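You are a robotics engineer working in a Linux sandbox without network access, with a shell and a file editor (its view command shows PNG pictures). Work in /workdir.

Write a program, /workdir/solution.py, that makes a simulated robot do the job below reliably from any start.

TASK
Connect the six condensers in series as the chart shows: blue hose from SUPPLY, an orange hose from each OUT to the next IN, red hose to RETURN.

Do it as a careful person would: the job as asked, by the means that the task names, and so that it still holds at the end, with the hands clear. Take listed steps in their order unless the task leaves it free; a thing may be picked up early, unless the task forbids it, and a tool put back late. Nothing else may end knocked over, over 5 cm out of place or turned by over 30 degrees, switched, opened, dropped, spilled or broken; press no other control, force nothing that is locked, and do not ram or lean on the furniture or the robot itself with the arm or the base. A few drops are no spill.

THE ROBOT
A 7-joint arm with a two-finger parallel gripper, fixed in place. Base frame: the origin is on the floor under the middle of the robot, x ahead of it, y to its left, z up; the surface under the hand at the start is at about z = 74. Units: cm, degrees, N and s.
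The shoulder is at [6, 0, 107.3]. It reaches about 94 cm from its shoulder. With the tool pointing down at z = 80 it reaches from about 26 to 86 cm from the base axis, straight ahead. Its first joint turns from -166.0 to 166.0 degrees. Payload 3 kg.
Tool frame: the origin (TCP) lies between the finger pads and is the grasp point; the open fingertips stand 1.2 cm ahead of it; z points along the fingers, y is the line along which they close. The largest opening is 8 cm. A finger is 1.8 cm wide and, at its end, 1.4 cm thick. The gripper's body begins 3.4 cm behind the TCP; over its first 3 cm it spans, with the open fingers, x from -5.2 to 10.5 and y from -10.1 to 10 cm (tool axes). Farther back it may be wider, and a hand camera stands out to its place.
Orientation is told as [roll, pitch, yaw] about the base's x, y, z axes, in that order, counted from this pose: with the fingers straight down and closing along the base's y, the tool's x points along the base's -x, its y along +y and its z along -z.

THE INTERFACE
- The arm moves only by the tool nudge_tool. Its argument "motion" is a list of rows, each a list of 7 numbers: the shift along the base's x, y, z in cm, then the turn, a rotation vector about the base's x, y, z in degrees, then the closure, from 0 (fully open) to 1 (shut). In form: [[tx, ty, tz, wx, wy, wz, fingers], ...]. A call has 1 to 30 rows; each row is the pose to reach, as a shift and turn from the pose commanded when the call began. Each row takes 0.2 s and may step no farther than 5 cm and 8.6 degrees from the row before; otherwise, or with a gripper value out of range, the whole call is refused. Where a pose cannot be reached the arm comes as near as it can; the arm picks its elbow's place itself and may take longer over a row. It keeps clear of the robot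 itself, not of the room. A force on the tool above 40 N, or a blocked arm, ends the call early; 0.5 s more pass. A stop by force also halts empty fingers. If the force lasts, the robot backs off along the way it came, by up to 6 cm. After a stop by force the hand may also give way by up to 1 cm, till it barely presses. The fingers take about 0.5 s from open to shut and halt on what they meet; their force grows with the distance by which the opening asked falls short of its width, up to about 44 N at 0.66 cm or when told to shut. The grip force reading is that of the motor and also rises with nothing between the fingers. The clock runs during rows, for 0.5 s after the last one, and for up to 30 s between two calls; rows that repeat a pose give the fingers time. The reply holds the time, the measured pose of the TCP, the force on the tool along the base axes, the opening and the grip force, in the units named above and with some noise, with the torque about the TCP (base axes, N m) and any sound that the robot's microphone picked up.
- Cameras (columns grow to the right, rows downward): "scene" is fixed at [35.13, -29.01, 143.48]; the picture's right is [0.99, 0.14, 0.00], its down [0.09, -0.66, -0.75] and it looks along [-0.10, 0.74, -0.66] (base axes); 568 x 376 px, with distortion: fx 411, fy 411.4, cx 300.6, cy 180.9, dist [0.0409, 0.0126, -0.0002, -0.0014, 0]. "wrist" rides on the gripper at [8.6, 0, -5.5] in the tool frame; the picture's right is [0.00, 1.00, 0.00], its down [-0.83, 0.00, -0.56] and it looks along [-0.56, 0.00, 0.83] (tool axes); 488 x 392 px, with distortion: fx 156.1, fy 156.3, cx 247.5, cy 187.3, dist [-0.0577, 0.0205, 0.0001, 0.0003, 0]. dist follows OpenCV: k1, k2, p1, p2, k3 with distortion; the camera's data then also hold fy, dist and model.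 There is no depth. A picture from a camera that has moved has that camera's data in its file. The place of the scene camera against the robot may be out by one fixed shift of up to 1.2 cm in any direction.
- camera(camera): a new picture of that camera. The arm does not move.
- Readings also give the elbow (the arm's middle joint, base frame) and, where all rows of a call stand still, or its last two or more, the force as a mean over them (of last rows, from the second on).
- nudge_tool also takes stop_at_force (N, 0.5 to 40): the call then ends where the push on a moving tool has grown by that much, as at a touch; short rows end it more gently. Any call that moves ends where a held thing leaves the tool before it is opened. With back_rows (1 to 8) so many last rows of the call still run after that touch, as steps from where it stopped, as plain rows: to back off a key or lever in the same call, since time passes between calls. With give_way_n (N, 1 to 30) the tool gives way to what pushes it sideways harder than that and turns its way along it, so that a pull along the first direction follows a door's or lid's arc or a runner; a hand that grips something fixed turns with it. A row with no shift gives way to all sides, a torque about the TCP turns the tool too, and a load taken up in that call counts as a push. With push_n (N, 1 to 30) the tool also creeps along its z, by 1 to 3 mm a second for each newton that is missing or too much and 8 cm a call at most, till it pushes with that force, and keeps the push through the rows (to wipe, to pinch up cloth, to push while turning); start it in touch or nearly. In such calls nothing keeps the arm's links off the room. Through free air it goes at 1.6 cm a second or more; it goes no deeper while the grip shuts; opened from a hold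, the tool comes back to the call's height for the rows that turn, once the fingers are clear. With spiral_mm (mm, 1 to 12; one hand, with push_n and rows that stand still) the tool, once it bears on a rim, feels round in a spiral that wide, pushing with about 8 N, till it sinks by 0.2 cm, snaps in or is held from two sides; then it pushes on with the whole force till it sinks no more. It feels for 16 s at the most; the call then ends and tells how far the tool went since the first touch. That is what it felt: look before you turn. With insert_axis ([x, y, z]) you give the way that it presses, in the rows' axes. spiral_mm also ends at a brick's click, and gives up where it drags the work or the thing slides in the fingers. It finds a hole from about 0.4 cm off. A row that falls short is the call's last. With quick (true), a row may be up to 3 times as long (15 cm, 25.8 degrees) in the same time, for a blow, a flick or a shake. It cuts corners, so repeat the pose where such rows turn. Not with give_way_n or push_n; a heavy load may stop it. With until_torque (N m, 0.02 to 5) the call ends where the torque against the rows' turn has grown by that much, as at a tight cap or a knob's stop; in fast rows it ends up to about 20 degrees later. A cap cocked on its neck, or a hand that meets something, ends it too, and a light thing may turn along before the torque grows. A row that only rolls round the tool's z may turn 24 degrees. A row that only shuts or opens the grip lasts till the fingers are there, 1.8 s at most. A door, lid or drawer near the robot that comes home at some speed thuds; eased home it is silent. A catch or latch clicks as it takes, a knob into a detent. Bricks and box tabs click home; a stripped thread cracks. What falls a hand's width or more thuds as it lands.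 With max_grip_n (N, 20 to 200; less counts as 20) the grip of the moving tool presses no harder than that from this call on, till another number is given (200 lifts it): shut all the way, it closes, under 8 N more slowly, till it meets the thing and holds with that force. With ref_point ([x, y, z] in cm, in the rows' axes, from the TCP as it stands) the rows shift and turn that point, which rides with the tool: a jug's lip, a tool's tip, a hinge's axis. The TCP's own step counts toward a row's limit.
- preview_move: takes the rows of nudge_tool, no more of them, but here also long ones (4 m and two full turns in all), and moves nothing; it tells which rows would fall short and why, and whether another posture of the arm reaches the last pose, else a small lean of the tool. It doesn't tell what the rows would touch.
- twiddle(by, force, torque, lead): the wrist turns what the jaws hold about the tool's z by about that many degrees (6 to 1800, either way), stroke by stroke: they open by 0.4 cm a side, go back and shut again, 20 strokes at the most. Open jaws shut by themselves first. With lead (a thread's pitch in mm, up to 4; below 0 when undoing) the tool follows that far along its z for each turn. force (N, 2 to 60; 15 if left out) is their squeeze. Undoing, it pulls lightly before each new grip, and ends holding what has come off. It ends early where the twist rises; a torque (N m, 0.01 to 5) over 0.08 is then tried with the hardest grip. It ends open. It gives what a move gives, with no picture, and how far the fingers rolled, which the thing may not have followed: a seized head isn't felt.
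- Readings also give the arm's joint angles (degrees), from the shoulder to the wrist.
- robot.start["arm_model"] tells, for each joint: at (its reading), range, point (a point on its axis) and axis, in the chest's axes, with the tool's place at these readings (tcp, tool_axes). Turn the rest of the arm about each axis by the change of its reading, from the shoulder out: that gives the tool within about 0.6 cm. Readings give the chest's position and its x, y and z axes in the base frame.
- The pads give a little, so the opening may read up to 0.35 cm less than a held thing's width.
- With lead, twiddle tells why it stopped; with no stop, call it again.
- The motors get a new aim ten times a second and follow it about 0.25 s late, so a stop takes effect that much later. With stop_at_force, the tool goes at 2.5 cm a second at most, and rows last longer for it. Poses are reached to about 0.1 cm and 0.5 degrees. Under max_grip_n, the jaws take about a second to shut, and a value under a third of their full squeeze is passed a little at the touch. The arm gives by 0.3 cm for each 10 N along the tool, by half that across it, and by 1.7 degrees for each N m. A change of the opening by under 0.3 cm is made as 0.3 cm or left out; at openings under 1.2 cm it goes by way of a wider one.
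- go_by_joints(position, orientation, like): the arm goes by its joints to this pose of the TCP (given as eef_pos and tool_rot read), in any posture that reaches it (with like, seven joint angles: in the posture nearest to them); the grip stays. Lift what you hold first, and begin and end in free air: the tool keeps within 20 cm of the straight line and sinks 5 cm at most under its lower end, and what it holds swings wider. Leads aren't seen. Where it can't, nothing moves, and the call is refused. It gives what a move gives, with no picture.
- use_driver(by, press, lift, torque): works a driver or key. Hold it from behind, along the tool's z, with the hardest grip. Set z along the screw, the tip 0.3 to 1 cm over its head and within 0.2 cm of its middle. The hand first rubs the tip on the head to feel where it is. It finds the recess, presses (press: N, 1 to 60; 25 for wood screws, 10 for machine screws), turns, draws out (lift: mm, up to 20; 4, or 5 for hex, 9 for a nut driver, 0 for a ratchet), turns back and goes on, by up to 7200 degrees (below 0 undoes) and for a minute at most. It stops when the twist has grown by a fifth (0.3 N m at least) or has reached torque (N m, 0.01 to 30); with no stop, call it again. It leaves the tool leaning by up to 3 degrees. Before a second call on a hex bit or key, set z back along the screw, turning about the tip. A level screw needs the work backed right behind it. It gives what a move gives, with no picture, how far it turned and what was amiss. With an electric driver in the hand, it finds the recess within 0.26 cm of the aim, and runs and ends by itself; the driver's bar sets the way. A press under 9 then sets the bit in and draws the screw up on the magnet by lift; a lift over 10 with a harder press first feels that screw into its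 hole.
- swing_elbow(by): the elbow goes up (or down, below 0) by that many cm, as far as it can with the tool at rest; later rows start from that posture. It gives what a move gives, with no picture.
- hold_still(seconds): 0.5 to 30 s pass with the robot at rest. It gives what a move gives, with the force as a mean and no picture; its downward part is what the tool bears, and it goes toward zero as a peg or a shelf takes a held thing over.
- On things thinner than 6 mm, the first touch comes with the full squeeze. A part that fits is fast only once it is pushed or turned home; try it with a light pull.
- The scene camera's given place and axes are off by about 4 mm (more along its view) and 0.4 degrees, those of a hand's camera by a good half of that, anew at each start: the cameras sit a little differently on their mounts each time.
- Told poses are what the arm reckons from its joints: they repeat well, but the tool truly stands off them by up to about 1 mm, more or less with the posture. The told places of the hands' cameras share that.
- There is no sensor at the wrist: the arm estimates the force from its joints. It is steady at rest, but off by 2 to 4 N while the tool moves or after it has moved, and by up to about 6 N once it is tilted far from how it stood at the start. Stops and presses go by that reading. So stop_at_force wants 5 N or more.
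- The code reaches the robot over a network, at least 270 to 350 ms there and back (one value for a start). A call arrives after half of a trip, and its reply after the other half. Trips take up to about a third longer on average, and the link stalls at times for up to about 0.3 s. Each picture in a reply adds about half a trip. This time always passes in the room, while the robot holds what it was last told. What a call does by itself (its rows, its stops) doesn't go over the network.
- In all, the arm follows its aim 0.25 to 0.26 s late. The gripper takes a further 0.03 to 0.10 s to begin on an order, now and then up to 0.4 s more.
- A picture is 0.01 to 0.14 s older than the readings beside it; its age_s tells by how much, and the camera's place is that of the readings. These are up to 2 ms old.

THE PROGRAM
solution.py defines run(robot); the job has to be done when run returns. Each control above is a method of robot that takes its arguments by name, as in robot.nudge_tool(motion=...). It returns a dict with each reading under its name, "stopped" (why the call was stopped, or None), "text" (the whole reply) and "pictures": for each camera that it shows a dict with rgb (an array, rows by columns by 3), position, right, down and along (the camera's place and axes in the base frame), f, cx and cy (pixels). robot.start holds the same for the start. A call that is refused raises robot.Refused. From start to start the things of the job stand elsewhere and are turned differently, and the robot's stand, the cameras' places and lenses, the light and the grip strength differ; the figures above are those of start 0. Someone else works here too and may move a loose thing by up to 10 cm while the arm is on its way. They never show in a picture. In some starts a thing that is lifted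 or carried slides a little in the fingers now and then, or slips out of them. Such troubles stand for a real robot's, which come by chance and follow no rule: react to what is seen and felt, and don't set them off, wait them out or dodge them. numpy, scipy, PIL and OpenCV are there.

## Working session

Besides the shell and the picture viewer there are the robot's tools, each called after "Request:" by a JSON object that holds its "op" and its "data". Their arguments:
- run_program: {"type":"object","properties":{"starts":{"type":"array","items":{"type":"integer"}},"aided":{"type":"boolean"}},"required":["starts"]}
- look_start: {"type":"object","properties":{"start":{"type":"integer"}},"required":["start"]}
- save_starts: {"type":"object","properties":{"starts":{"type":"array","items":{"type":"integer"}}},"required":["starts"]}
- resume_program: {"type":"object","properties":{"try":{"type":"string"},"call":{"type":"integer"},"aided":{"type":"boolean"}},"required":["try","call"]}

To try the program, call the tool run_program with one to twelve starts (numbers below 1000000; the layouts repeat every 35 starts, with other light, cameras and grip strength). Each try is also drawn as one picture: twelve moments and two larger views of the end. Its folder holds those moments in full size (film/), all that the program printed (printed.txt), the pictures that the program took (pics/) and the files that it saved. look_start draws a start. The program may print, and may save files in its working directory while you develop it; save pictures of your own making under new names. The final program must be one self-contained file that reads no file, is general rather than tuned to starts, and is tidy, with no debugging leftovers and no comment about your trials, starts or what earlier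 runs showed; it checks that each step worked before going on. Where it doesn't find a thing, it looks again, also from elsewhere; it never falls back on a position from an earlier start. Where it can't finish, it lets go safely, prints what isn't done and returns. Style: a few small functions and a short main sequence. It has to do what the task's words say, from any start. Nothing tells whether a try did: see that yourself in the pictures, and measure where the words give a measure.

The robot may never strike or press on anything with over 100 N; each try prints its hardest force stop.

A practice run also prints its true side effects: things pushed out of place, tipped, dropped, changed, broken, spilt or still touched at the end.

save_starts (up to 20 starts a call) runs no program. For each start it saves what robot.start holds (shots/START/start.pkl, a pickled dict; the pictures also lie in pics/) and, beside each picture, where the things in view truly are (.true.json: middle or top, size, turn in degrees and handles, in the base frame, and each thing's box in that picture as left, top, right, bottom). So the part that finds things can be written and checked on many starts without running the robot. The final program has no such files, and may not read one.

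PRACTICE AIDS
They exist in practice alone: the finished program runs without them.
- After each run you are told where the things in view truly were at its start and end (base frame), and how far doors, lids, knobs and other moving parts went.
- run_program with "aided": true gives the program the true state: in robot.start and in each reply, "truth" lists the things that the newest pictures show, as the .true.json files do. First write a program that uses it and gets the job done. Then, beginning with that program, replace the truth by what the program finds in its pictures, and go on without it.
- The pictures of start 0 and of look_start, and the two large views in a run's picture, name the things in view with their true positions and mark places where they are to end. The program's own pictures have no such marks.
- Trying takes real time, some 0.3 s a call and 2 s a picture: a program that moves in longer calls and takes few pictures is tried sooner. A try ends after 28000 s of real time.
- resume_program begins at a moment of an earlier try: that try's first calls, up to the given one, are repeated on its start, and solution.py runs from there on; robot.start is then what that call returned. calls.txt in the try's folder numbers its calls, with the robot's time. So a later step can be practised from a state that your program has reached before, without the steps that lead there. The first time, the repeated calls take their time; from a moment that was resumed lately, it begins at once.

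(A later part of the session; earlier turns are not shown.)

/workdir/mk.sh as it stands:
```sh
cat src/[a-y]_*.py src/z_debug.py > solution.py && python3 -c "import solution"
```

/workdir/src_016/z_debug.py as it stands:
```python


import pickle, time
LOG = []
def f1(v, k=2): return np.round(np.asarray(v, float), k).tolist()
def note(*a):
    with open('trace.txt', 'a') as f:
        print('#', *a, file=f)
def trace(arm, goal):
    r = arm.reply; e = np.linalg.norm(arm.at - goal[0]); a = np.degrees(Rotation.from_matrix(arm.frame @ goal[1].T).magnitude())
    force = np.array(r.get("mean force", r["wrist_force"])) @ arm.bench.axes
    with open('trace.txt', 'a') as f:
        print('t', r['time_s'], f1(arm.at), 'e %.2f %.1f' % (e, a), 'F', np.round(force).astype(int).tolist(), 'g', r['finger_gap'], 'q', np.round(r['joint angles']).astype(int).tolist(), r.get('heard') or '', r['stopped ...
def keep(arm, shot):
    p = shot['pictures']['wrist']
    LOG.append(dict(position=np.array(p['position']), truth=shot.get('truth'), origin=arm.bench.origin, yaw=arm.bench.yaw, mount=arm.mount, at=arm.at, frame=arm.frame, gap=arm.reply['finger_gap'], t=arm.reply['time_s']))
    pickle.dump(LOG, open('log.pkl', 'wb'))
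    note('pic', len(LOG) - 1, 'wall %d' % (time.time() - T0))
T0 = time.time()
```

```bash
cd /workdir && cat src/e_act.py
```

```text
def set_up(robot):
    """Find the manifold and calibrate the wrist camera on its ports."""
    arm = Arm(robot, find_manifold(robot.start["pictures"].values()))
    arm.go(np.r_[arm.at[:2], max(arm.at[2], 22)], opening=1.3)
    arm.go((np.array([24, -16, 20.0]), hand_frame(0)))
    arm.lower_elbow()
    views = [arm.look_from([u, -15, 14], hand_frame(-10)) for u in (8, 24, 40)]
    arm.bench = find_manifold([view.picture for view in views])
    for point, pitch, yaw in (([40, -5, 12], 5, 25), ([34, -3, 11], 46, 0), ([12, -3, 11], 46, 0), ([8, -5, 12], 5, -25)):
        views.append(arm.look_from(point, hand_frame(pitch, yaw)))
    arm.bench, arm.mount = calibrate(views, arm.bench)
    return arm


def survey(arm, colours):
    """The hoses of these colours that lie loose, and the views that show them."""
    stations = [([u, -14 - 3 * (k % 2), 13], hand_frame(-12 + 18 * (k % 2))) for k, u in enumerate(range(-5, 56, 12))]
    stations = stations[::-1] if arm.at[0] > 25 else stations
    arm.travel(*stations[0], opening=1.3)
    views = [arm.look_from(*station) for station in stations]
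    ends = [find_couplings(views, colour, [-18, -33, -4.7], [68, -3, -1]) for colour in colours]
    return [hose for some in ends for hose in join_ends(views, some)], views


def view_ports(arm, left, right):
    """Views of the ports between two places on the manifold: from the front, well to both sides, and from above."""
    low = [([u, -10.5, 7.5], hand_frame(44)) for u in np.linspace(left - 12, right + 13, round((right - left) / 9) + 4)]
    high = [([u + 6, -10.5, 13], hand_frame(10)) for u in np.arange(right, left - 1, -12)]
    arm.travel(*low[0], opening=1.3)
    return [arm.look_from(*station) for station in low + high]


def pitch_of(held):
    return np.degrees(np.arctan2(held.axis[0], held.axis[2]))


def tip_of(held):
    return held.centre + 2.02 * held.axis


def close_in(arm, grasp):
    """Go in from the stand-off; False if something was in the way."""
    if not arm.go(grasp.point - 0.6 * grasp.way, step=0.5, stop_at_force=12):
        return False
    if not grasp.on_table:
        arm.go(grasp.point, step=0.3, stop_at_force=8)
    elif not arm.go(grasp.point + 0.5 * grasp.way, step=0.1, stop_at_force=6):
        note('touch', f1((arm.at - grasp.point) @ grasp.way))  # DEBUG
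        arm.go(arm.at - 0.1 * grasp.way, rest=1)
    return True


def let_go(arm, way, opening):
    """Open the fingers and back out."""
    arm.go(opening=opening, rest=2)
    arm.go(arm.at - 2 * way, arm.at - 8 * way, step=1.5)


def held_as(arm, end):
    """A coupling between the shut fingers, in the tool frame."""
    return end._replace(centre=(end.centre - arm.at) @ arm.frame * [1, 0, 1], axis=unit(end.axis @ arm.frame * [1, 0, 1]))


def as_gripped(end):
    """A coupling that stands on its tip is stood upright sideways by the fingers."""
    return end._replace(axis=unit(end.axis * [0.3, 1, 1])) if end.axis[2] < -0.8 else end


def firm(held):
    """Whether a coupling lies in the fingers well enough to be plugged in."""
    return 22 < pitch_of(held) < 68 and tip_of(held) @ held.axis > 1.95 and np.cross(held.axis, held.centre)[1] > -1.3


def take(arm, target, balls, views):
    """Grasp a coupling for plugging, after a close look if there are views of it; True if it is held."""
    seen = planned = as_gripped(target)
    grasp = next((g for g in plan_grasps(planned, balls, TILTS)[:24:3] if g.cost < 3 and arm.reaches((g.point, g.frame))), None)
    if grasp is None:
        return False
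    note('grasp', f1(grasp.cost), f1(grasp.point), f1(grasp.frame[:, 2]), f1(grasp.way), grasp.opening, grasp.on_table)  # DEBUG
    arm.travel(grasp.point - 7 * grasp.way, grasp.frame, opening=grasp.opening)
    arm.go((grasp.point - 3 * grasp.way, grasp.frame), step=1.5, rest=1)
    if views:
        seen = look_closer(arm.look(), views, target, grasp.way)
    if seen is not None:
        seen = as_gripped(seen)
        spin = Rotation.align_vectors([seen.axis], [planned.axis])[0].as_matrix()
        grasp = grasp._replace(point=seen.centre + spin @ (grasp.point - planned.centre), frame=spin @ grasp.frame, way=spin @ grasp.way)
    for again in (True, False) if seen is not None else ():
        arm.go((grasp.point - 1.8 * grasp.way, grasp.frame), opening=grasp.opening, step=1.0, rest=1)
        if not (close_in(arm, grasp) and arm.grip()):
            break
        arm.held = held = held_as(arm, seen)
        note('held', f1(held.centre), f1(held.axis))  # DEBUG
        if target.centre[2] > -1.5:
            return True
        arm.held = in_hand([arm.look(hide_hand=False)], arm.at, arm.frame, held, 0.03)
        slid = (arm.held.centre - held.centre) @ held.axis
        if firm(arm.held) and (slid > -0.25 or not again):
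            return True
        arm.go(opening=grasp.opening, rest=1)
        grasp, seen = grasp._replace(point=grasp.point + 1.2 * slid * seen.axis), seen._replace(centre=seen.centre + 1.2 * slid * seen.axis)
    let_go(arm, grasp.way, grasp.opening)
    return False


def drag(arm, hose, hoses, avoid):
    """Drag a hose to a free place on the table, drawing its ends apart on the last stretch."""
    grasps = handles(hose, hose_balls(hoses, hose))[:6]
    for grasp, place in grasps[len(avoid) // 2:] + grasps[:len(avoid) // 2]:
        end = min(hose.ends, key=lambda end: np.linalg.norm(end.centre - place.centre))
        spin, shift = free_place(hose, end, [other for other in hoses if other is not hose], avoid)
        goal, frame = end.centre + shift + spin @ (grasp.point - end.centre), spin @ grasp.frame
        if not arm.reaches((grasp.point, grasp.frame), (goal, frame)):
            continue
        note('drag', f1(grasp.cost), f1(place.centre), f1(place.score), f1(goal))  # DEBUG
        arm.travel(grasp.point + 8 * UP, grasp.frame, opening=grasp.opening)
        arm.go((grasp.point - 2 * grasp.way, grasp.frame), step=1.5, rest=1)
        if close_in(arm, grasp) and arm.go(opening=0, max_grip_n=20) and arm.gap > 0.3:
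            goal[2] = arm.at[2] - max(place.centre[2] - LYING, 0)
            near, far = sorted(hose.line[[0, -1]], key=lambda point: np.linalg.norm(point - place.centre))
            apart = spin @ unit((near - far) * [1, 1, 0]) * np.clip(6 - np.linalg.norm(near - far), 0, 3) * 1.5
            arm.go(arm.at + 4 * UP, (goal - apart + 3 * UP, frame), goal + 0.8 * UP, step=1.5)
            arm.go(goal + 0.1 * UP, step=0.5, stop_at_force=6)
        let_go(arm, -UP, max(2.2, arm.gap + 0.8))
        return


def tip_at(held, point, yaw, pitch=None):
    """The hand's pose that brings the held coupling's tip to a point, upright unless a pitch is given."""
    frame = hand_frame(min(pitch_of(held), 54) if pitch is None else pitch, yaw)
    return np.array(point, float) - frame @ tip_of(held), frame


def at_port(port, yaw, height=1.75):
    """The hand's pose for holding a coupling that stands in a port."""
    return turn(UP, yaw) @ [0, -0.65, height] + [PORTS[port], 0, 0], hand_frame(48, yaw)


def inspect(arm, port, yaw, height, twice):
    """See how the coupling lies in the fingers: over the port, and first before the blue manifold if `twice`."""
    views, over, held = [], [PORTS[port], 0, height], arm.held
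    if twice:
        front = [PORTS[[port, port ^ 1]].mean(), -9, height]
        arm.go(tip_at(held, over, yaw), tip_at(held, front, yaw), tip_at(held, [*front[:2], 1.5], yaw, 12), step=2.0, rest=2)
        views.append(arm.look(hide_hand=False))
        arm.go(tip_at(held, front, yaw), step=2.0)
    arm.go(tip_at(held, over, yaw), step=1.2, rest=2)
    views.append(arm.look(hide_hand=False))
    arm.held = in_hand(views, arm.at, arm.frame, held, 0.04 if twice else 0.1)


def find_hole(arm, touch, frame, yaw):
    """Set the tip down around the place where the port should be, till it sinks in; the height last aimed at, or None."""
    for offset in POKES @ turn(UP, yaw).T[:2]:
        if not arm.go((touch + offset + 0.5 * UP, frame), step=0.3, rest=1) or np.linalg.norm(arm.at - touch - offset) > 0.9:
            return None
        arm.go(arm.at - 1.1 * UP, step=0.15, rest=2)
        note('poke', f1(offset), f1(arm.at - touch))  # DEBUG
        level, sent = arm.at[2], 1.1
        if level < touch[2] - 0.17:
            sent += 0.7
            if not arm.go(arm.at - 0.7 * UP, step=0.12, rest=2) or arm.at[2] < level - 0.13:
                return touch[2] - 1.3
        rise = np.clip(level - touch[2] + 0.03, -0.4, 0.5)
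        touch = touch + rise * UP
        arm.go(arm.at + (sent + rise) * UP, step=0.4)
    return None


def push_home(arm, port, yaw, aim):
    """Push on into the port; if the coupling sticks, take it higher up and rock it. True once it has clicked home."""
    clicks, pushes = arm.clicks, [(0.55, 0)]
    for again in (True, True, False):
        for deeper, rock in pushes:
            frame, deeper = turn(arm.frame[:, 1], -rock) @ arm.frame, min(deeper, aim - 0.55)
            free = arm.go((arm.at + (arm.frame - frame) @ tip_of(arm.held) - deeper * UP, frame), step=0.12, rest=2)
            aim = aim - deeper if free else arm.at[2]
            note('push', f1(aim), f1(arm.at[2]))  # DEBUG
            if arm.clicks > clicks or not free:
                break
        arm.go(arm.at + (arm.at[2] - aim - 0.15) * UP, step=0.4)
        if arm.clicks > clicks or not again or arm.gap < 0.9:
            break
        note('EV regrip')  # DEBUG
        arm.go(opening=1.7, rest=1)
        arm.go(at_port(port, yaw, 2.4), step=0.3, rest=1)
        if not arm.grip():
            break
        arm.held = held_as(arm, seated(port)._replace(centre=np.array([PORTS[port], 0, 1.6])))
        aim, pushes = arm.at[2], [(1.1, 0), (0.35, 0), (0.1, 4), (0.1, -8), (0.1, 8)]
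    return arm.clicks > clicks


def plug(arm, port, yaw, height):
    """Bring the held coupling over the port at this height, feel for the hole and push; True once it has clicked home."""
    for attempt in range(3):
        inspect(arm, port, yaw, height, attempt > 0)
        if arm.gap < 0.9 or attempt and not firm(arm.held):
            break
        touch, frame = tip_at(arm.held, [PORTS[port], 0, 0], yaw, min(pitch_of(arm.held) + 1, 58))
        clicks, pops = arm.clicks, arm.pops
        arm.go((touch + UP, frame), step=1.0)
        aim = find_hole(arm, touch, frame, yaw)
        if aim is not None and arm.clicks == clicks:
            push_home(arm, port, yaw, aim)
        if arm.clicks - clicks > arm.pops - pops:
            return True
        arm.go(arm.at + 1.8 * UP, step=0.5)
    return False


def lay_down(arm, spot):
    """Carry a hose away from the manifold and put it on the table, tips toward the robot."""
    frame = hand_frame(pitch_of(arm.held) - 90)
    point = np.r_[spot, LYING + 0.3] - frame @ arm.held.centre
    arm.go(np.r_[arm.at[:2], max(arm.at[2], 12)], np.array([arm.at[0], -14, max(arm.at[2], 12)]), step=2.0)
    arm.go((point + [0, 4, 14], frame), point + [0, 3, 6], step=2.5)
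    arm.go(point, step=1.0, stop_at_force=8)
    let_go(arm, -UP, max(2.4, arm.gap + 1))


def plug_first(arm, port, yaw):
    """Plug in a hose that hangs by one end, coming in low so that the free end trails toward the robot."""
    way = [(np.clip(arm.at[0], 0, 50), -14, 11)] + [turn(UP, yaw) @ [0, n, z] + [PORTS[port], 0, 0] for n, z in ((-14, 11), (-10, 7), (-10, 1.5), (-2, 1.5))]
    poses = [tip_at(arm.held, point, yaw) for point in way]
    return (arm.go(np.r_[arm.at[:2], 10], step=2.0) and arm.go(*poses[:2], step=2.5) and arm.go(*poses[2:], step=1.5)
            and plug(arm, port, yaw, 1.5))


def spin_in_port(arm, port, yaw, strokes):
    """Turn the held coupling round in its port, stroke by stroke, and let go; a stroke is a pair of the hand's yaws."""
    for start, end in strokes:
        arm.go(opening=2.0, rest=1)
        arm.go(*[at_port(port, step) for step in np.linspace(yaw, start, 9)], rest=1)
        arm.go(opening=0, max_grip_n=20)
        arm.go(*[at_port(port, step) for step in np.linspace(start, end, 9)[1:]])
        yaw = end
    arm.go(opening=2.6, rest=1)
    let_go(arm, turn(UP, yaw) @ unit([0, 1, -0.15]), 2.6)


class Job:
    """The ports that are plugged, and what has been tried for the next one."""

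    def __init__(self, arm):
        self.arm, self.plugged, self.tried, self.spot = arm, set(), [], np.array([24.0, -19])
        self.misses = self.resets = 0

    def tried_near(self, ends):
        return [spot for spot in self.tried if any(np.linalg.norm(end.centre - spot) < 1.5 for end in ends)]

    def choose(self, hoses, port):
        """The hose to work on next, and its coupling if that can be taken for plugging as it lies."""
        choices = []
        for hose in (hose for hose in hoses if hose.colour == seated(port).colour):
            balls, failures = hose_balls(hoses, hose), len(self.tried_near(hose.ends))
            base = 0.8 * (len(hose.ends) < 2) + failures + 0.03 * hose.ends[0].centre[0]
            base += 0.6 * any(lies_over(other, hose) for other in hoses if other is not hose)
            base += hardness(hose)  # DEBUG
            choices.append((base + 1.8 + min([grasp.cost for grasp, _ in handles(hose, balls)] + [9]), hose, None))
            for end in hose.ends:
                doubt = 4 * max(0.62 - end.score, 0) + 0.4 * ((end is left_end(hose)) != self.resets // 2 % 2) + len(self.tried_near([end]))
                for grasp in plan_grasps(end, balls, TILTS, rolls=[0])[:1] if failures < 3 else []:
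                    if grasp.cost + doubt < 1.3 + 0.15 * len(self.tried) and self.arm.reaches((grasp.point, grasp.frame)):
                        choices.append((base + grasp.cost + doubt, hose, end))
        note('choices', [(f1(c[0]), c[2] is not None, f1((c[2] or c[1].ends[0]).centre, 0)) for c in choices])  # DEBUG
        return min(choices, key=lambda choice: choice[0])[1:]

    def start_hose(self, port):
        """Plug one end of a loose hose into this pair of ports, or clear the way for that."""
        arm, colour = self.arm, seated(port).colour
        hoses, views = survey(arm, {seated(k).colour for k in range(len(PORTS)) if k not in self.plugged})
        if not any(hose.colour == colour for hose in hoses):
            return self.fetch(colour, views, [-15, -33, -4.6], [65, -4.5, -2.5]) or self.fetch_stray(colour, 0, PORTS[-1])
        hose, end = self.choose(hoses, port)
        in_the_way = [other for other in hoses if other is not hose and len(self.tried) < 3
                      and (abs(other.line - [PORTS[port] + 2.5, 0, 5]) < [6.5, 5.5, 5.5]).all(1).any()]
        if in_the_way or end is None:
            hose = (in_the_way + [hose])[0]
            drag(arm, hose, hoses, self.tried_near(hose.ends))
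            return self.tried.append(hose.ends[0].centre)
        self.tried.append(end.centre)
        if take(arm, end, hose_balls(hoses, hose), views):
            self.spot = np.clip(end.centre[:2], [0, -22], [52, -17])
            if end is left_end(hose):
                self.seat(port + 1, -15, [(40, -15)] * 2)
            else:
                self.seat(port, 40, [(-10, 40)] * 2)
        return None

    def seat(self, port, yaw, strokes):
        """Plug in the held end of a loose hose and spin it, which swings the free end to the front and any coil to the back."""
        arm, self.misses = self.arm, 0
        note('EV p%d' % port)  # DEBUG
        if plug_first(arm, port, yaw):
            self.plugged.add(port)
            spin_in_port(arm, port, yaw, strokes)
        elif arm.gap > 0.3:
            lay_down(arm, self.spot)
        elif arm.at[1] > -10:
            let_go(arm, unit([0, 1, -0.15]), 2.4)
            self.fetch_stray(seated(port).colour, PORTS[port], PORTS[port])

    def finish_hose(self, port):
        """Plug the free end of the hose in the pair's other port into this one, or else pull that hose out again."""
        arm, middle = self.arm, PORTS[[port, port ^ 1]].mean()
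        views = view_ports(arm, middle + self.misses, middle + self.misses)
        ends = free_ends(views, port ^ 1, [seated(k) for k in self.plugged])
        if ends and take(arm, ends[0], post_balls(self.plugged), views):
            arm.go(arm.at + max(4 - arm.at[2], 1.5) * UP, step=1.5)
            if plug(arm, port, 0, 2.0):
                self.plugged.add(port)
                self.tried, self.resets = [], 0
            elif arm.gap > 0.9:
                arm.go(tip_at(arm.held, [PORTS[port], -5.5, 2], 0), tip_at(arm.held, [PORTS[port], -5.5, -1.5], 0, 30), step=1.0)
            let_go(arm, unit([0, 1, -0.15]), 2.0)
        self.misses += 1 if ends else 2
        if port not in self.plugged and self.misses > 2 and not arm.pops:
            self.unplug(port ^ 1)

    def pinch_and_lift(self, grasp, height, force):
        """Shut the fingers on what is at the grasp and lift it with no more than this force; True if it came along."""
        arm = self.arm
        arm.travel(grasp.point - 7 * grasp.way, grasp.frame, opening=grasp.opening)
        arm.go(grasp.point - 1.8 * grasp.way, step=1.5)
        if close_in(arm, grasp) and (arm.grip() or arm.gap > 0.3):
            if arm.go(arm.at + height * UP, step=0.6, stop_at_force=force, max_grip_n=200):
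                return True
        let_go(arm, grasp.way, max(2.4, arm.gap + 1))
        return False

    def unplug(self, port):
        """Pull the plugged end out again: by turns to come in anew from the front, and to begin over from the table."""
        note('EV unplug')  # DEBUG
        arm, self.resets = self.arm, self.resets + 1
        grasp = plan_grasps(seated(port), post_balls(self.plugged - {port}), TILTS)[0]
        if self.pinch_and_lift(grasp, 9, 28):
            self.plugged.discard(port)
            arm.pops = max(arm.pops - 1, 0)
            arm.held = held_as(arm, seated(port)._replace(centre=seated(port).centre + 9 * UP))
            if self.resets % 2 and arm.gap < 1.35:
                self.seat(port, 0, [(-15, 30)] if port % 2 else [(35, -10)])
            else:
                lay_down(arm, self.spot)

    def fetch(self, colour, views, low, high):
        """Pinch a stretch of loose hose within a box and lay it on the open table; True if one was tried."""
        known = [follow_hose(views, seated(k), HOSE_LENGTH / 2)[0][0] for k in self.plugged]
        strands = find_strands(views, colour, low, high, np.reshape(known, (-1, 3)))
        grasps = pinches([(2 * (1 - strand.score) + len(self.tried_near([strand])), strand) for strand in strands], post_balls(self.plugged))
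        note('EV fetch%d' % len(grasps), [(f1(s.centre, 0), f1(s.score)) for _, s in grasps[:1]])  # DEBUG
        for grasp, strand in grasps[:5]:
            if grasp.cost < 3 and self.arm.reaches((grasp.point, grasp.frame)):
                self.tried.append(strand.centre)
                self.arm.held = Coupling(colour, np.array([0.2, 0, 0.7]), unit([1, 0, 1]), 0)
                if self.pinch_and_lift(grasp, 18, 7):
                    lay_down(self.arm, self.spot)
                return True
        return False

    def fetch_stray(self, colour, left, right):
        """Bring a loose hose that lies on or behind the manifold back to the table."""
        return self.fetch(colour, view_ports(self.arm, left, right), [left - 12, -3.5, 0], [right + 14, 7, 10])

    def check(self):
        """Strike out the ports whose couplings have come out; after a pop, feel for those that the views leave in doubt."""
        arm = self.arm
        views = view_ports(arm, 0, PORTS[max(self.plugged)])
        states = {port: port_state(views, port) for port in sorted(self.plugged, reverse=True)}
        lost = {port for port, state in states.items() if state is False}
        for port in (port for port, state in states.items() if state is None):
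            if len(lost) < arm.pops:
                if not take(arm, seated(port), post_balls(self.plugged), []):
                    lost.add(port)
                else:
                    let_go(arm, unit([0, 1, -0.15]), 2.0)
        note('EV lost%s' % sorted(lost))  # DEBUG
        self.plugged -= lost
        arm.pops = self.misses = 0


def run(robot):
    job = Job(set_up(robot))
    for _ in range(100):
        if job.plugged and (job.arm.pops or len(job.plugged) == len(PORTS)):
            job.check()
        if len(job.plugged) == len(PORTS):
            break
        port = min(set(range(len(PORTS))) - job.plugged)
        note('LINK', port) if not job.tried and port ^ 1 not in job.plugged else None  # DEBUG
        if port ^ 1 in job.plugged:
            job.finish_hose(port)
        else:
            job.start_hose(port)
    job.arm.travel([24, -16, 16], hand_frame(10))
    print("plugged", len(job.plugged))
```

```bash
cd /workdir && sh mk.sh && rm -rf src_020 && cp -r src src_020 && python -c "import ast;ast.parse(open('solution.py').read())" && ls
```

```text
base.py
benches.pkl
cl.py
ds.py
ds2.py
ds3.py
ds4.py
ds5.py
ds6.py
e1.py
e2.py
e3.py
e4.py
e5.py
e6.py
ef.py
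ef2.py
ef3.py
ef4.py
ef5.py
ev.sh
exp1.py
exp2.py
f2.py
fake.py
hoses.pkl
hv.py
ih.py
inhand.pkl
kin.py
lib.py
m1.py
m2.py
m3.py
m4.py
mk.sh
mkexp.py
off.py
ov.py
p.out
pb.py
pf.py
pics
ports.pkl
psets.pkl
pv.sh
runs
sheet.py
shots
sm.py
solution.py
src
src_015
src_016
src_017
src_018
src_020
start0
sv.py
sv2.py
t1.py
t10.py
t11.py
t12.pkl
t12.py
t13.py
t14.py
t15.py
t16.py
t2.py
t3.py
t4.py
t5.py
t6.py
t7.py
t8.py
t9.py
tab.pkl
tr.sh
v
z.py
zc.py
zp.py
```

Request:
{"op": "run_program", "data": {"starts": [0,1,4,8,9,10,11,12,13,18,20,22], "aided": true}}

```text
start 0: the program ran to its end; ended at 781 s after 341 calls; force stops 0; side effects: none; picture: runs/020_start0/film.png
truly, at the start (base frame, cm): blue hose middle [23.0, 48.5, 74.4]; hose coupling middle [15.0, 46.8, 74.6], turned -29.0 degrees; hose coupling middle [18.8, 44.6, 74.6], turned -29.0 degrees; orange hose middle [10.7, 61.5, 74.4]; hose coupling middle [2.4, 63.6, 74.6], turned -52.0 degrees; hose coupling middle [5.2, 60.1, 74.6], turned -51.0 degrees; orange hose middle [15.9, 55.0, 75.7]; hose coupling middle [9.1, 53.0, 74.7], turned -38.0 degrees; hose coupling middle [12.4, 50.3, 74.7], turned -42.0 degrees; orange hose middle [34.9, 26.7, 74.4]; hose coupling middle [30.3, 19.1, 74.6], turned -18.0 degrees; hose coupling middle [32.2, 18.0, 74.6], turned -29.0 degrees; orange hose middle [29.6, 45.9, 78.6]; hose coupling middle [24.3, 41.1, 74.7], turned -33.0 degrees; hose coupling middle [28.1, 38.8, 74.6], turned -33.0 degrees; orange hose middle [48.7, 16.4, 74.4]
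truly, at the end (base frame, cm): blue hose middle [13.9, 64.7, 85.3]; hose coupling middle [19.5, 61.8, 80.0], turned -160.0 degrees; hose coupling middle [16.1, 64.9, 79.9], turned 142.0 degrees; orange hose middle [10.5, 61.5, 74.4]; hose coupling middle [2.4, 63.6, 74.7], turned -51.0 degrees; hose coupling middle [4.9, 60.2, 74.7], turned -51.0 degrees; orange hose middle [15.0, 51.2, 75.6]; hose coupling middle [8.0, 49.9, 74.7], turned -44.0 degrees; hose coupling middle [11.1, 46.9, 74.7], turned -49.0 degrees; orange hose middle [34.9, 26.7, 74.4]; hose coupling middle [30.3, 19.1, 74.6], turned -18.0 degrees; hose coupling middle [32.2, 18.0, 74.6], turned -29.0 degrees; orange hose middle [29.6, 45.8, 78.5]; hose coupling middle [24.3, 41.1, 74.7], turned -33.0 degrees; hose coupling middle [28.0, 38.7, 74.7], turned -34.0 degrees; orange hose middle [41.8, 22.3, 74.4]
cap

start 1: the program ran to its end; ended at 912 s after 422 calls; force stops 0; side effects: none; picture: runs/020_start1/film.png
truly, at the start (base frame, cm): blue hose middle [31.6, 49.1, 74.7]; hose coupling middle [25.7, 47.2, 74.6], turned -67.0 degrees; hose coupling middle [27.3, 43.2, 74.6], turned -68.0 degrees; orange hose middle [10.7, 60.4, 74.4]; hose coupling middle [2.9, 55.6, 74.6], turned -45.0 degrees; hose coupling middle [6.0, 52.5, 74.6], turned -45.0 degrees; orange hose middle [21.4, 47.5, 74.4]; hose coupling middle [14.6, 41.3, 74.6], turned -36.0 degrees; hose coupling middle [18.2, 38.7, 74.6], turned -37.0 degrees; orange hose middle [52.5, 28.5, 76.0]; hose coupling middle [49.1, 29.1, 74.6], turned -60.0 degrees; orange hose middle [36.5, 43.4, 74.6]; hose coupling middle [31.3, 40.7, 74.6], turned -40.0 degrees; hose coupling middle [34.8, 38.0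, 74.6], turned -38.0 degrees; orange hose middle [54.1, 21.3, 74.6]; red hose middle [48.5, 35.0, 77.9]
truly, at the end (base frame, cm): blue hose middle [26.2, 37.7, 75.0]; hose coupling middle [28.3, 33.4, 74.6], turned 36.0 degrees; hose coupling middle [26.7, 33.0, 75.8], turned -45.0 degrees; orange hose middle [10.7, 60.4, 74.4]; hose coupling middle [2.9, 55.6, 74.6], turned -45.0 degrees; hose coupling middle [6.0, 52.5, 74.6], turned -45.0 degrees; orange hose middle [21.2, 47.5, 74.4]; hose coupling middle [14.6, 41.3, 74.7], turned -37.0 degrees; hose coupling middle [17.2, 39.1, 74.7], turned -41.0 degrees; orange hose middle [52.5, 28.5, 76.0]; hose coupling middle [49.1, 29.1, 74.6], turned -60.0 degrees; orange hose middle [36.2, 42.4, 74.6]; hose coupling middle [31.6, 38.9, 74.7], turned -29.0 degrees; hose coupling middle [35.2, 36.8, 74.7], turned -30.0 degrees; orange hose middle [54.1, 21.3, 74.6]; hose coupling middle [45.5, 18.3, 74.7], turned -56.0 degrees
cap

start 4: the program ran to its end; ended at 922 s after 449 calls; force stops 2, the hardest at 40 N; side effects: none; picture: runs/020_start4/film.png
truly, at the start (base frame, cm): blue hose middle [58.3, 14.6, 74.4]; hose coupling middle [49.1, 15.5, 74.6], turned -81.0 degrees; hose coupling middle [49.8, 11.2, 74.6], turned -82.0 degrees; orange hose middle [69.4, 21.9, 76.7]; hose coupling middle [66.6, 30.2, 74.6], turned -127.0 degrees; hose coupling middle [64.1, 27.0, 74.7], turned -128.0 degrees; orange hose middle [59.2, 25.6, 74.4]; hose coupling middle [50.6, 29.9, 74.6], turned -89.0 degrees; hose coupling middle [50.7, 25.5, 74.6], turned -89.0 degrees; orange hose middle [68.6, -15.5, 74.7]; hose coupling middle [64.6, -10.3, 74.6], turned -106.0 degrees;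 hose coupling middle [63.4, -14.6, 74.6], turned -106.0 degrees; orange hose middle [68.5, 6.7, 76.4]; hose coupling middle [61.6, 8.3, 74.6], turned -84.0 degrees; hose coupling middle [62.0, 3.8, 74.7], turned -84.0 degrees; orange hose middle [64.1, -27.3, 74.4]
truly, at the end (base frame, cm): blue hose middle [76.1, 19.5, 88.2]; hose coupling middle [73.6, 22.7, 80.4], turned 164.0 degrees; hose coupling middle [74.3, 20.4, 79.8], turned 160.0 degrees; orange hose middle [58.7, 13.8, 75.7]; hose coupling middle [54.1, 22.2, 75.2], turned -8.0 degrees; hose coupling middle [61.8, 22.0, 75.0], turned -25.0 degrees; orange hose middle [57.3, 22.8, 74.4]; hose coupling middle [51.0, 29.8, 74.7], turned -111.0 degrees; hose coupling middle [49.9, 26.7, 74.7], turned -116.0 degrees; orange hose middle [68.6, -15.5, 74.7]; hose coupling middle [64.6, -10.3, 74.6], turned -106.0 degrees; hose coupling middle [63.4, -14.6, 74.6], turned -106.0 degrees; orange hose middle [68.4, 6.6, 76.4]; orange hose middle [64.1, -27.3, 74.4]; hose coupling middle [56.8, -21.7, 74.6], turned -114.0 degrees; hose coupling middle [55.0, -25.7, 74.6], turned -114.0 degrees
cap

start 8: the program ran to its end; ended at 843 s after 399 calls; force stops 1, the hardest at 40 N; side effects: bank hose orange5 b is still touched; picture: runs/020_start8/film.png
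truly, at the start (base frame, cm): blue hose middle [68.5, 23.7, 74.4]; hose coupling middle [59.5, 25.5, 74.6], turned -87.0 degrees; hose coupling middle [59.7, 21.1, 74.6], turned -87.0 degrees; orange hose middle [64.4, 37.1, 74.4]; hose coupling middle [57.6, 42.0, 74.6], turned -127.0 degrees; hose coupling middle [54.9, 38.5, 74.6], turned -127.0 degrees; orange hose middle [72.7, 31.1, 75.8]; hose coupling middle [69.3, 33.5, 74.6], turned -102.0 degrees; hose coupling middle [68.3, 29.3, 74.6], turned -102.0 degrees; orange hose middle [71.8, -2.7, 74.4]; hose coupling middle [65.7, 1.0, 74.6], turned -102.0 degrees; hose coupling middle [64.8, -3.2, 74.6], turned -103.0 degrees; orange hose middle [71.1, 13.3, 76.5]; hose coupling middle [62.8, 16.5, 74.6], turned -94.0 degrees; hose coupling middle [62.5, 12.1, 74.6], turned -94.0 degrees; orange hose middle [72.2, -14.4, 74.7]
truly, at the end (base frame, cm): blue hose middle [74.4, 33.1, 84.8]; orange hose middle [64.4, 37.1, 74.4]; hose coupling middle [57.6, 42.0, 74.7], turned -127.0 degrees; hose coupling middle [54.9, 38.5, 74.7], turned -127.0 degrees; orange hose middle [68.5, 31.3, 80.3]; hose coupling middle [69.4, 32.6, 75.5], turned -120.0 degrees; orange hose middle [71.8, -2.7, 74.4]; hose coupling middle [65.7, 1.0, 74.6], turned -102.0 degrees; hose coupling middle [64.8, -3.2, 74.6], turned -103.0 degrees; orange hose middle [71.1, 13.3, 76.5]; hose coupling middle [62.8, 16.5, 74.6], turned -94.0 degrees; hose coupling middle [62.5, 12.1, 74.6], turned -94.0 degrees; orange hose middle [67.4, -15.1, 74.7]; hose coupling middle [63.9, -9.7, 74.7], turned -111.0 degrees; hose coupling middle [62.1, -15.2, 74.6], turned -94.0 degrees; red hose middle [65.4, 12.0, 74.4]
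cap

start 9: the program ran to its end; ended at 851 s after 406 calls; force stops 0; side effects: none; picture: runs/020_start9/film.png
truly, at the start (base frame, cm): blue hose middle [32.1, 56.4, 74.4]; hose coupling middle [23.8, 52.4, 74.6], turned -50.0 degrees; hose coupling middle [26.6, 49.0, 74.6], turned -50.0 degrees; orange hose middle [18.6, 69.0, 74.4]; hose coupling middle [10.2, 65.2, 74.6], turned -52.0 degrees; hose coupling middle [12.9, 61.7, 74.6], turned -52.0 degrees; orange hose middle [29.9, 64.5, 74.4]; hose coupling middle [27.3, 65.4, 74.7], turned -82.0 degrees; hose coupling middle [27.9, 61.0, 74.6], turned -81.0 degrees; orange hose middle [52.0, 39.4, 74.4]; hose coupling middle [43.9, 35.6, 74.6], turned -53.0 degrees; hose coupling middle [46.5, 32.1, 74.6], turned -53.0 degrees; orange hose middle [41.2, 56.8, 78.0]; hose coupling middle [38.0, 50.6, 74.7], turned -19.0 degrees; hose coupling middle [42.0, 49.1, 74.6], turned -21.0 degrees; orange hose middle [62.2, 32.1, 74.4]
truly, at the end (base frame, cm): blue hose middle [32.4, 71.4, 88.8]; hose coupling middle [34.1, 69.7, 79.9], turned 131.0 degrees; hose coupling middle [30.7, 72.8, 79.9], turned 100.0 degrees; orange hose middle [18.6, 69.0, 74.4]; hose coupling middle [10.2, 65.2, 74.6], turned -52.0 degrees; hose coupling middle [12.9, 61.7, 74.6], turned -52.0 degrees; orange hose middle [29.9, 64.5, 74.4]; hose coupling middle [27.2, 65.4, 74.7], turned -83.0 degrees; hose coupling middle [28.0, 60.9, 74.7], turned -79.0 degrees; hose coupling middle [43.9, 35.6, 74.6], turned -53.0 degrees; hose coupling middle [46.5, 32.1, 74.6], turned -53.0 degrees; orange hose middle [39.2, 58.8, 84.3]; hose coupling middle [34.0, 59.5, 75.9], turned 76.0 degrees; hose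 coupling middle [39.3, 64.9, 79.9], turned 60.0 degrees; hose coupling middle [54.7, 27.6, 74.6], turned -65.0 degrees; red hose middle [39.8, 42.9, 74.4]
cap

start 10: the program ran to its end; ended at 790 s after 376 calls; force stops 1, the hardest at 40 N; side effects: none; picture: runs/020_start10/film.png
truly, at the start (base frame, cm): blue hose middle [32.7, 60.0, 76.8]; hose coupling middle [24.0, 59.1, 74.6], turned -66.0 degrees; hose coupling middle [25.8, 55.0, 74.6], turned -66.0 degrees; orange hose middle [8.7, 76.1, 74.4]; hose coupling middle [1.8, 70.0, 74.6], turned -35.0 degrees; hose coupling middle [5.4, 67.5, 74.6], turned -35.0 degrees; orange hose middle [24.4, 72.0, 79.3]; hose coupling middle [19.4, 69.6, 74.6], turned -42.0 degrees; hose coupling middle [22.7, 66.7, 74.6], turned -42.0 degrees; orange hose middle [47.9, 38.8, 76.0]; hose coupling middle [47.8, 42.0, 74.7], turned -160.0 degrees; hose coupling middle [44.3, 41.0, 74.8], turned -161.0 degrees; orange hose middle [28.1, 54.7, 74.4]; hose coupling middle [19.0, 53.1, 74.6], turned -66.0 degrees; hose coupling middle [20.8, 49.1, 74.6], turned -67.0 degrees; orange hose middle [51.5, 32.7, 74.4]
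truly, at the end (base frame, cm): blue hose middle [25.5, 75.3, 88.1]; hose coupling middle [28.6, 73.7, 79.9], turned -139.0 degrees; orange hose middle [8.7, 76.1, 74.4]; hose coupling middle [1.8, 70.0, 74.6], turned -35.0 degrees; hose coupling middle [5.4, 67.5, 74.6], turned -35.0 degrees; orange hose middle [24.5, 73.6, 80.1]; hose coupling middle [24.3, 65.6, 74.7], turned 29.0 degrees; hose coupling middle [33.1, 73.4, 77.6], turned 48.0 degrees; orange hose middle [47.9, 38.8, 76.0]; hose coupling middle [47.8, 42.0, 74.7], turned -160.0 degrees; hose coupling middle [44.3, 41.0, 74.8], turned -161.0 degrees; orange hose middle [28.1, 55.0, 74.4]; hose coupling middle [18.6, 54.3, 74.6], turned -71.0 degrees; hose coupling middle [20.8, 49.0, 74.7], turned -66.0 degrees; orange hose middle [51.5, 32.7, 74.4]; red hose middle [40.8, 49.5, 74.4]
cap

start 11: the program ran to its end; ended at 894 s after 443 calls; force stops 0; side effects: bank hose orange2 is still touched; picture: runs/020_start11/film.png
truly, at the start (base frame, cm): blue hose middle [31.9, 54.4, 74.4]; hose coupling middle [23.5, 50.5, 74.6], turned -51.0 degrees; hose coupling middle [26.3, 47.1, 74.6], turned -51.0 degrees; orange hose middle [18.7, 64.7, 74.4]; hose coupling middle [10.1, 62.8, 74.6], turned -73.0 degrees; hose coupling middle [11.4, 58.6, 74.6], turned -73.0 degrees; orange hose middle [28.1, 64.4, 75.2]; hose coupling middle [23.2, 61.7, 74.6], turned -22.0 degrees; hose coupling middle [27.2, 59.9, 74.6], turned -24.0 degrees; orange hose middle [55.2, 42.7, 77.9]; hose coupling middle [47.7, 41.9, 74.6], turned -53.0 degrees; hose coupling middle [50.4, 38.4, 74.7], turned -53.0 degrees; orange hose middle [43.0, 52.6, 75.4]; hose coupling middle [38.5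, 52.4, 74.6], turned -56.0 degrees; hose coupling middle [41.0, 48.8, 74.6], turned -53.0 degrees; orange hose middle [59.1, 35.0, 74.4]
truly, at the end (base frame, cm): blue hose middle [31.5, 71.4, 88.8]; hose coupling middle [33.3, 69.7, 79.9], turned 120.0 degrees; hose coupling middle [29.9, 72.9, 79.8], turned 98.0 degrees; orange hose middle [18.7, 64.7, 74.4]; hose coupling middle [10.1, 62.8, 74.7], turned -73.0 degrees; hose coupling middle [11.4, 58.6, 74.7], turned -73.0 degrees; orange hose middle [37.2, 58.6, 85.4]; hose coupling middle [31.5, 58.8, 80.5], turned -48.0 degrees; hose coupling middle [45.8, 57.7, 79.9], turned 95.0 degrees; orange hose middle [55.3, 42.6, 77.8]; hose coupling middle [47.7, 41.9, 74.7], turned -53.0 degrees; orange hose middle [37.9, 66.5, 83.7]; hose coupling middle [38.4, 64.8, 79.8], turned 90.0 degrees; hose coupling middle [35.7, 67.6, 79.9], turned 100.0 degrees; orange hose middle [40.4, 61.5, 86.2]; hose coupling middle [43.4, 60.1, 79.9], turned 109.0 degrees
cap

start 12: the program ran to its end; ended at 810 s after 382 calls; force stops 0; side effects: none; picture: runs/020_start12/film.png
truly, at the start (base frame, cm): blue hose middle [48.7, 39.9, 74.6]; hose coupling middle [44.0, 34.6, 74.6], turned -23.0 degrees; hose coupling middle [47.8, 32.8, 74.6], turned -25.0 degrees; orange hose middle [36.3, 45.0, 74.4]; hose coupling middle [27.0, 44.9, 74.6], turned -75.0 degrees; hose coupling middle [28.2, 40.5, 74.6], turned -75.0 degrees; orange hose middle [42.7, 45.3, 76.6]; hose coupling middle [34.2, 43.4, 74.6], turned -59.0 degrees; hose coupling middle [36.6, 39.5, 74.6], turned -59.0 degrees; orange hose middle [67.2, 18.9, 74.4]; hose coupling middle [59.5, 17.6, 74.6], turned -65.0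 degrees; hose coupling middle [61.2, 13.7, 74.6], turned -66.0 degrees; orange hose middle [52.1, 31.6, 74.4]; hose coupling middle [43.7, 27.2, 74.6], turned -32.0 degrees; hose coupling middle [47.4, 24.9, 74.6], turned -32.0 degrees; orange hose middle [73.8, 11.5, 74.7]
truly, at the end (base frame, cm): blue hose middle [48.3, 50.8, 86.6]; hose coupling middle [50.0, 48.6, 80.0], turned -158.0 degrees; hose coupling middle [46.7, 51.9, 79.8], turned 178.0 degrees; orange hose middle [36.3, 45.0, 74.4]; orange hose middle [34.2, 43.7, 75.7]; orange hose middle [54.8, 45.3, 87.2]; hose coupling middle [54.8, 43.7, 80.0], turned 100.0 degrees; hose coupling middle [52.2, 46.3, 79.9], turned 69.0 degrees; orange hose middle [55.4, 41.4, 87.1]; hose coupling middle [58.4, 44.4, 78.8], turned 75.0 degrees; hose coupling middle [56.9, 41.1, 79.9], turned 64.0 degrees; orange hose middle [69.7, 10.2, 74.7]; hose coupling middle [65.8, 10.3, 74.7], turned -68.0 degrees; hose coupling middle [69.0, 5.4, 74.7], turned -50.0 degrees; red hose middle [57.4, 18.8, 74.4]; hose coupling middle [50.3, 15.9, 74.6], turned -77.0 degrees
cap

start 13: the program ran to its end; ended at 849 s after 387 calls; force stops 0; side effects: none; picture: runs/020_start13/film.png
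truly, at the start (base frame, cm): blue hose middle [30.7, 57.8, 74.4]; hose coupling middle [24.1, 56.2, 74.6], turned -38.0 degrees; hose coupling middle [27.3, 53.5, 74.6], turned -39.0 degrees; orange hose middle [16.2, 65.6, 74.4]; hose coupling middle [7.6, 62.1, 74.6], turned -54.0 degrees; hose coupling middle [10.2, 58.6, 74.6], turned -54.0 degrees; orange hose middle [21.8, 55.4, 74.4]; hose coupling middle [17.5, 48.9, 74.6], turned -43.0 degrees; hose coupling middle [20.7, 45.9, 74.6], turned -42.0 degrees; orange hose middle [51.5, 32.0, 74.4]; hose coupling middle [42.3, 31.3, 74.6], turned -71.0 degrees; hose coupling middle [43.7, 27.1, 74.6], turned -72.0 degrees; orange hose middle [36.6, 51.9, 75.5]; hose coupling middle [33.9, 50.0, 74.8], turned -23.0 degrees; hose coupling middle [37.8, 48.4, 74.6], turned -21.0 degrees; orange hose middle [59.0, 33.8, 77.6]
truly, at the end (base frame, cm): blue hose middle [26.9, 72.3, 85.1]; hose coupling middle [28.6, 68.5, 79.8], turned 88.0 degrees; hose coupling middle [25.3, 71.8, 79.9], turned 80.0 degrees; orange hose middle [15.9, 65.9, 74.4]; hose coupling middle [7.5, 62.0, 74.7], turned -51.0 degrees; hose coupling middle [10.3, 58.6, 74.7], turned -52.0 degrees; orange hose middle [21.8, 55.4, 74.4]; orange hose middle [51.5, 32.0, 74.4]; hose coupling middle [42.3, 31.3, 74.6], turned -71.0 degrees; hose coupling middle [43.7, 27.1, 74.6], turned -72.0 degrees; orange hose middle [35.6, 63.5, 81.7]; hose coupling middle [33.7, 63.6, 79.9], turned -28.0 degrees; hose coupling middle [37.2, 64.5, 77.9], turned 3.0 degrees; orange hose middle [59.0, 33.8, 77.6]; hose coupling middle [51.2, 32.1, 74.6], turned -52.0 degrees; hose coupling middle [53.8, 28.4, 74.7], turned -54.0 degrees
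cap

start 18: the program ran to its end; ended at 801 s after 367 calls; force stops 0; side effects: none; picture: runs/020_start18/film.png
truly, at the start (base frame, cm): blue hose middle [40.4, 45.8, 74.4]; hose coupling middle [33.0, 41.7, 74.6], turned -32.0 degrees; hose coupling middle [36.7, 39.3, 74.6], turned -32.0 degrees; orange hose middle [33.9, 54.2, 77.1]; hose coupling middle [25.4, 56.0, 74.6], turned -80.0 degrees; hose coupling middle [26.1, 51.7, 74.7], turned -78.0 degrees; orange hose middle [28.5, 47.8, 74.4]; hose coupling middle [20.1, 44.0, 74.6], turned -52.0 degrees; hose coupling middle [22.8, 40.5, 74.6], turned -52.0 degrees; orange hose middle [59.8, 27.3, 75.0]; hose coupling middle [52.2, 23.5, 74.6], turned -48.0 degrees; hose coupling middle [55.1, 20.2, 74.6], turned -48.0 degrees; orange hose middle [47.2, 39.0, 75.2]; hose coupling middle [43.0, 37.6, 74.6], turned -54.0 degrees; hose coupling middle [45.6, 34.0, 74.6], turned -55.0 degrees; orange hose middle [60.6, 14.4, 74.4]
truly, at the end (base frame, cm): blue hose middle [73.5, 20.3, 74.6]; hose coupling middle [67.5, 13.5, 74.7], turned 123.0 degrees; hose coupling middle [68.9, 15.9, 74.7], turned 125.0 degrees; orange hose middle [25.9, 52.1, 75.5]; hose coupling middle [17.8, 49.2, 74.7], turned -44.0 degrees; hose coupling middle [19.2, 46.9, 74.8], turned -51.0 degrees; orange hose middle [28.9, 46.9, 74.4]; hose coupling middle [20.1, 44.1, 74.7], turned -58.0 degrees; hose coupling middle [22.5, 40.3, 74.7], turned -58.0 degrees; orange hose middle [60.6, 26.3, 74.9]; hose coupling middle [52.1, 23.3, 74.7], turned -54.0 degrees; hose coupling middle [56.5, 18.3, 74.7], turned -42.0 degrees; orange hose middle [48.4, 37.6, 75.1]; hose coupling middle [44.5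, 35.3, 74.7], turned -41.0 degrees; hose coupling middle [49.9, 32.0, 74.7], turned -22.0 degrees; orange hose middle [60.6, 14.4, 74.4]
cap

start 20: the program ran to its end; ended at 888 s after 385 calls; force stops 0; side effects: none; picture: runs/020_start20/film.png
truly, at the start (base frame, cm): blue hose middle [40.3, 38.3, 74.4]; hose coupling middle [32.8, 33.4, 74.6], turned -34.0 degrees; hose coupling middle [36.4, 30.9, 74.6], turned -34.0 degrees; orange hose middle [26.1, 56.3, 74.4]; hose coupling middle [20.8, 48.8, 74.6], turned -21.0 degrees; hose coupling middle [24.9, 47.2, 74.6], turned -21.0 degrees; orange hose middle [35.5, 46.9, 76.2]; hose coupling middle [30.7, 46.5, 74.7], turned -55.0 degrees; hose coupling middle [33.2, 42.9, 74.7], turned -55.0 degrees; orange hose middle [61.6, 21.1, 74.4]; hose coupling middle [54.9, 20.3, 74.6], turned -52.0 degrees; hose coupling middle [57.5, 16.8, 74.6], turned -53.0 degrees; orange hose middle [47.2, 30.8, 74.4]; hose coupling middle [39.7, 26.7, 74.6], turned -52.0 degrees; hose coupling middle [42.4, 23.2, 74.6], turned -52.0 degrees; orange hose middle [67.9, 13.0, 74.4]
truly, at the end (base frame, cm): blue hose middle [35.9, 49.6, 85.9]; hose coupling middle [39.9, 51.9, 79.9], turned -162.0 degrees; hose coupling middle [36.1, 49.5, 76.0], turned -162.0 degrees; orange hose middle [26.1, 56.3, 74.4]; hose coupling middle [20.8, 48.8, 74.6], turned -21.0 degrees; hose coupling middle [24.9, 47.2, 74.6], turned -21.0 degrees; orange hose middle [32.2, 48.4, 76.2]; hose coupling middle [28.9, 45.0, 74.7], turned -14.0 degrees; hose coupling middle [33.2, 43.8, 74.7], turned -14.0 degrees; orange hose middle [61.6, 21.1, 74.4]; hose coupling middle [57.5, 16.8, 74.6], turned -53.0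 degrees; orange hose middle [67.9, 13.0, 74.4]; bleed screw middle [18.2, 61.7, 75.3], turned -45.0 degrees; vacuum gauge middle [10.7, 54.3, 75.6], turned -45.0 degrees; collection vial middle [12.4, 67.2, 77.8], turned -45.0 degrees; collection vial middle [15.8, 70.6, 77.8], turned -45.0 degrees
cap

start 22: the program ran to its end; ended at 815 s after 404 calls; force stops 2, the hardest at 50 N; side effects: bank hose orange5 b is still touched; bank hose orange3 is still touched; bank hose orange5 is still touched; picture: runs/020_start22/film.png
truly, at the start (base frame, cm): blue hose middle [55.9, 33.1, 74.4]; hose coupling middle [46.7, 34.1, 74.6], turned -82.0 degrees; hose coupling middle [47.3, 29.7, 74.6], turned -82.0 degrees; orange hose middle [53.7, 54.5, 74.4]; hose coupling middle [44.9, 57.3, 74.6], turned -94.0 degrees; hose coupling middle [44.6, 52.9, 74.6], turned -94.0 degrees; orange hose middle [64.0, 35.9, 77.4]; hose coupling middle [56.2, 37.5, 74.6], turned -91.0 degrees; hose coupling middle [56.1, 33.1, 74.6], turned -91.0 degrees; orange hose middle [57.4, 4.9, 76.0]; hose coupling middle [54.3, 7.7, 74.6], turned -106.0 degrees; hose coupling middle [53.1, 3.5, 74.6], turned -106.0 degrees; orange hose middle [62.1, 23.5, 74.4]; hose coupling middle [55.0, 25.3, 74.6], turned -93.0 degrees; hose coupling middle [54.7, 20.9, 74.6], turned -94.0 degrees; orange hose middle [63.8, 0.7, 74.8]
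truly, at the end (base frame, cm): blue hose middle [69.7, 43.3, 88.8]; hose coupling middle [69.6, 40.9, 79.8], turned 83.0 degrees; hose coupling middle [69.6, 45.6, 79.9], turned 51.0 degrees; orange hose middle [53.7, 54.5, 74.4]; hose coupling middle [44.9, 57.3, 74.6], turned -94.0 degrees; hose coupling middle [44.6, 52.9, 74.6], turned -94.0 degrees; orange hose middle [55.8, 40.0, 76.2]; hose coupling middle [48.9, 45.1, 74.7], turned -120.0 degrees; hose coupling middle [47.2, 41.5, 74.8], turned -119.0 degrees; orange hose middle [67.6, 34.7, 78.9]; hose coupling middle [65.5, 37.6, 78.8], turned -111.0 degrees; hose coupling middle [64.4, 37.5, 76.7], turned 175.0 degrees; orange hose middle [68.3, 41.2, 82.2]; hose coupling middle [64.9, 38.6, 78.3], turned -114.0 degrees; hose coupling middle [68.7, 35.9, 83.8], turned -57.0 degrees; condenser bank middle [73.4, 21.8, 81.1], turned -90.0 degrees
cap
```

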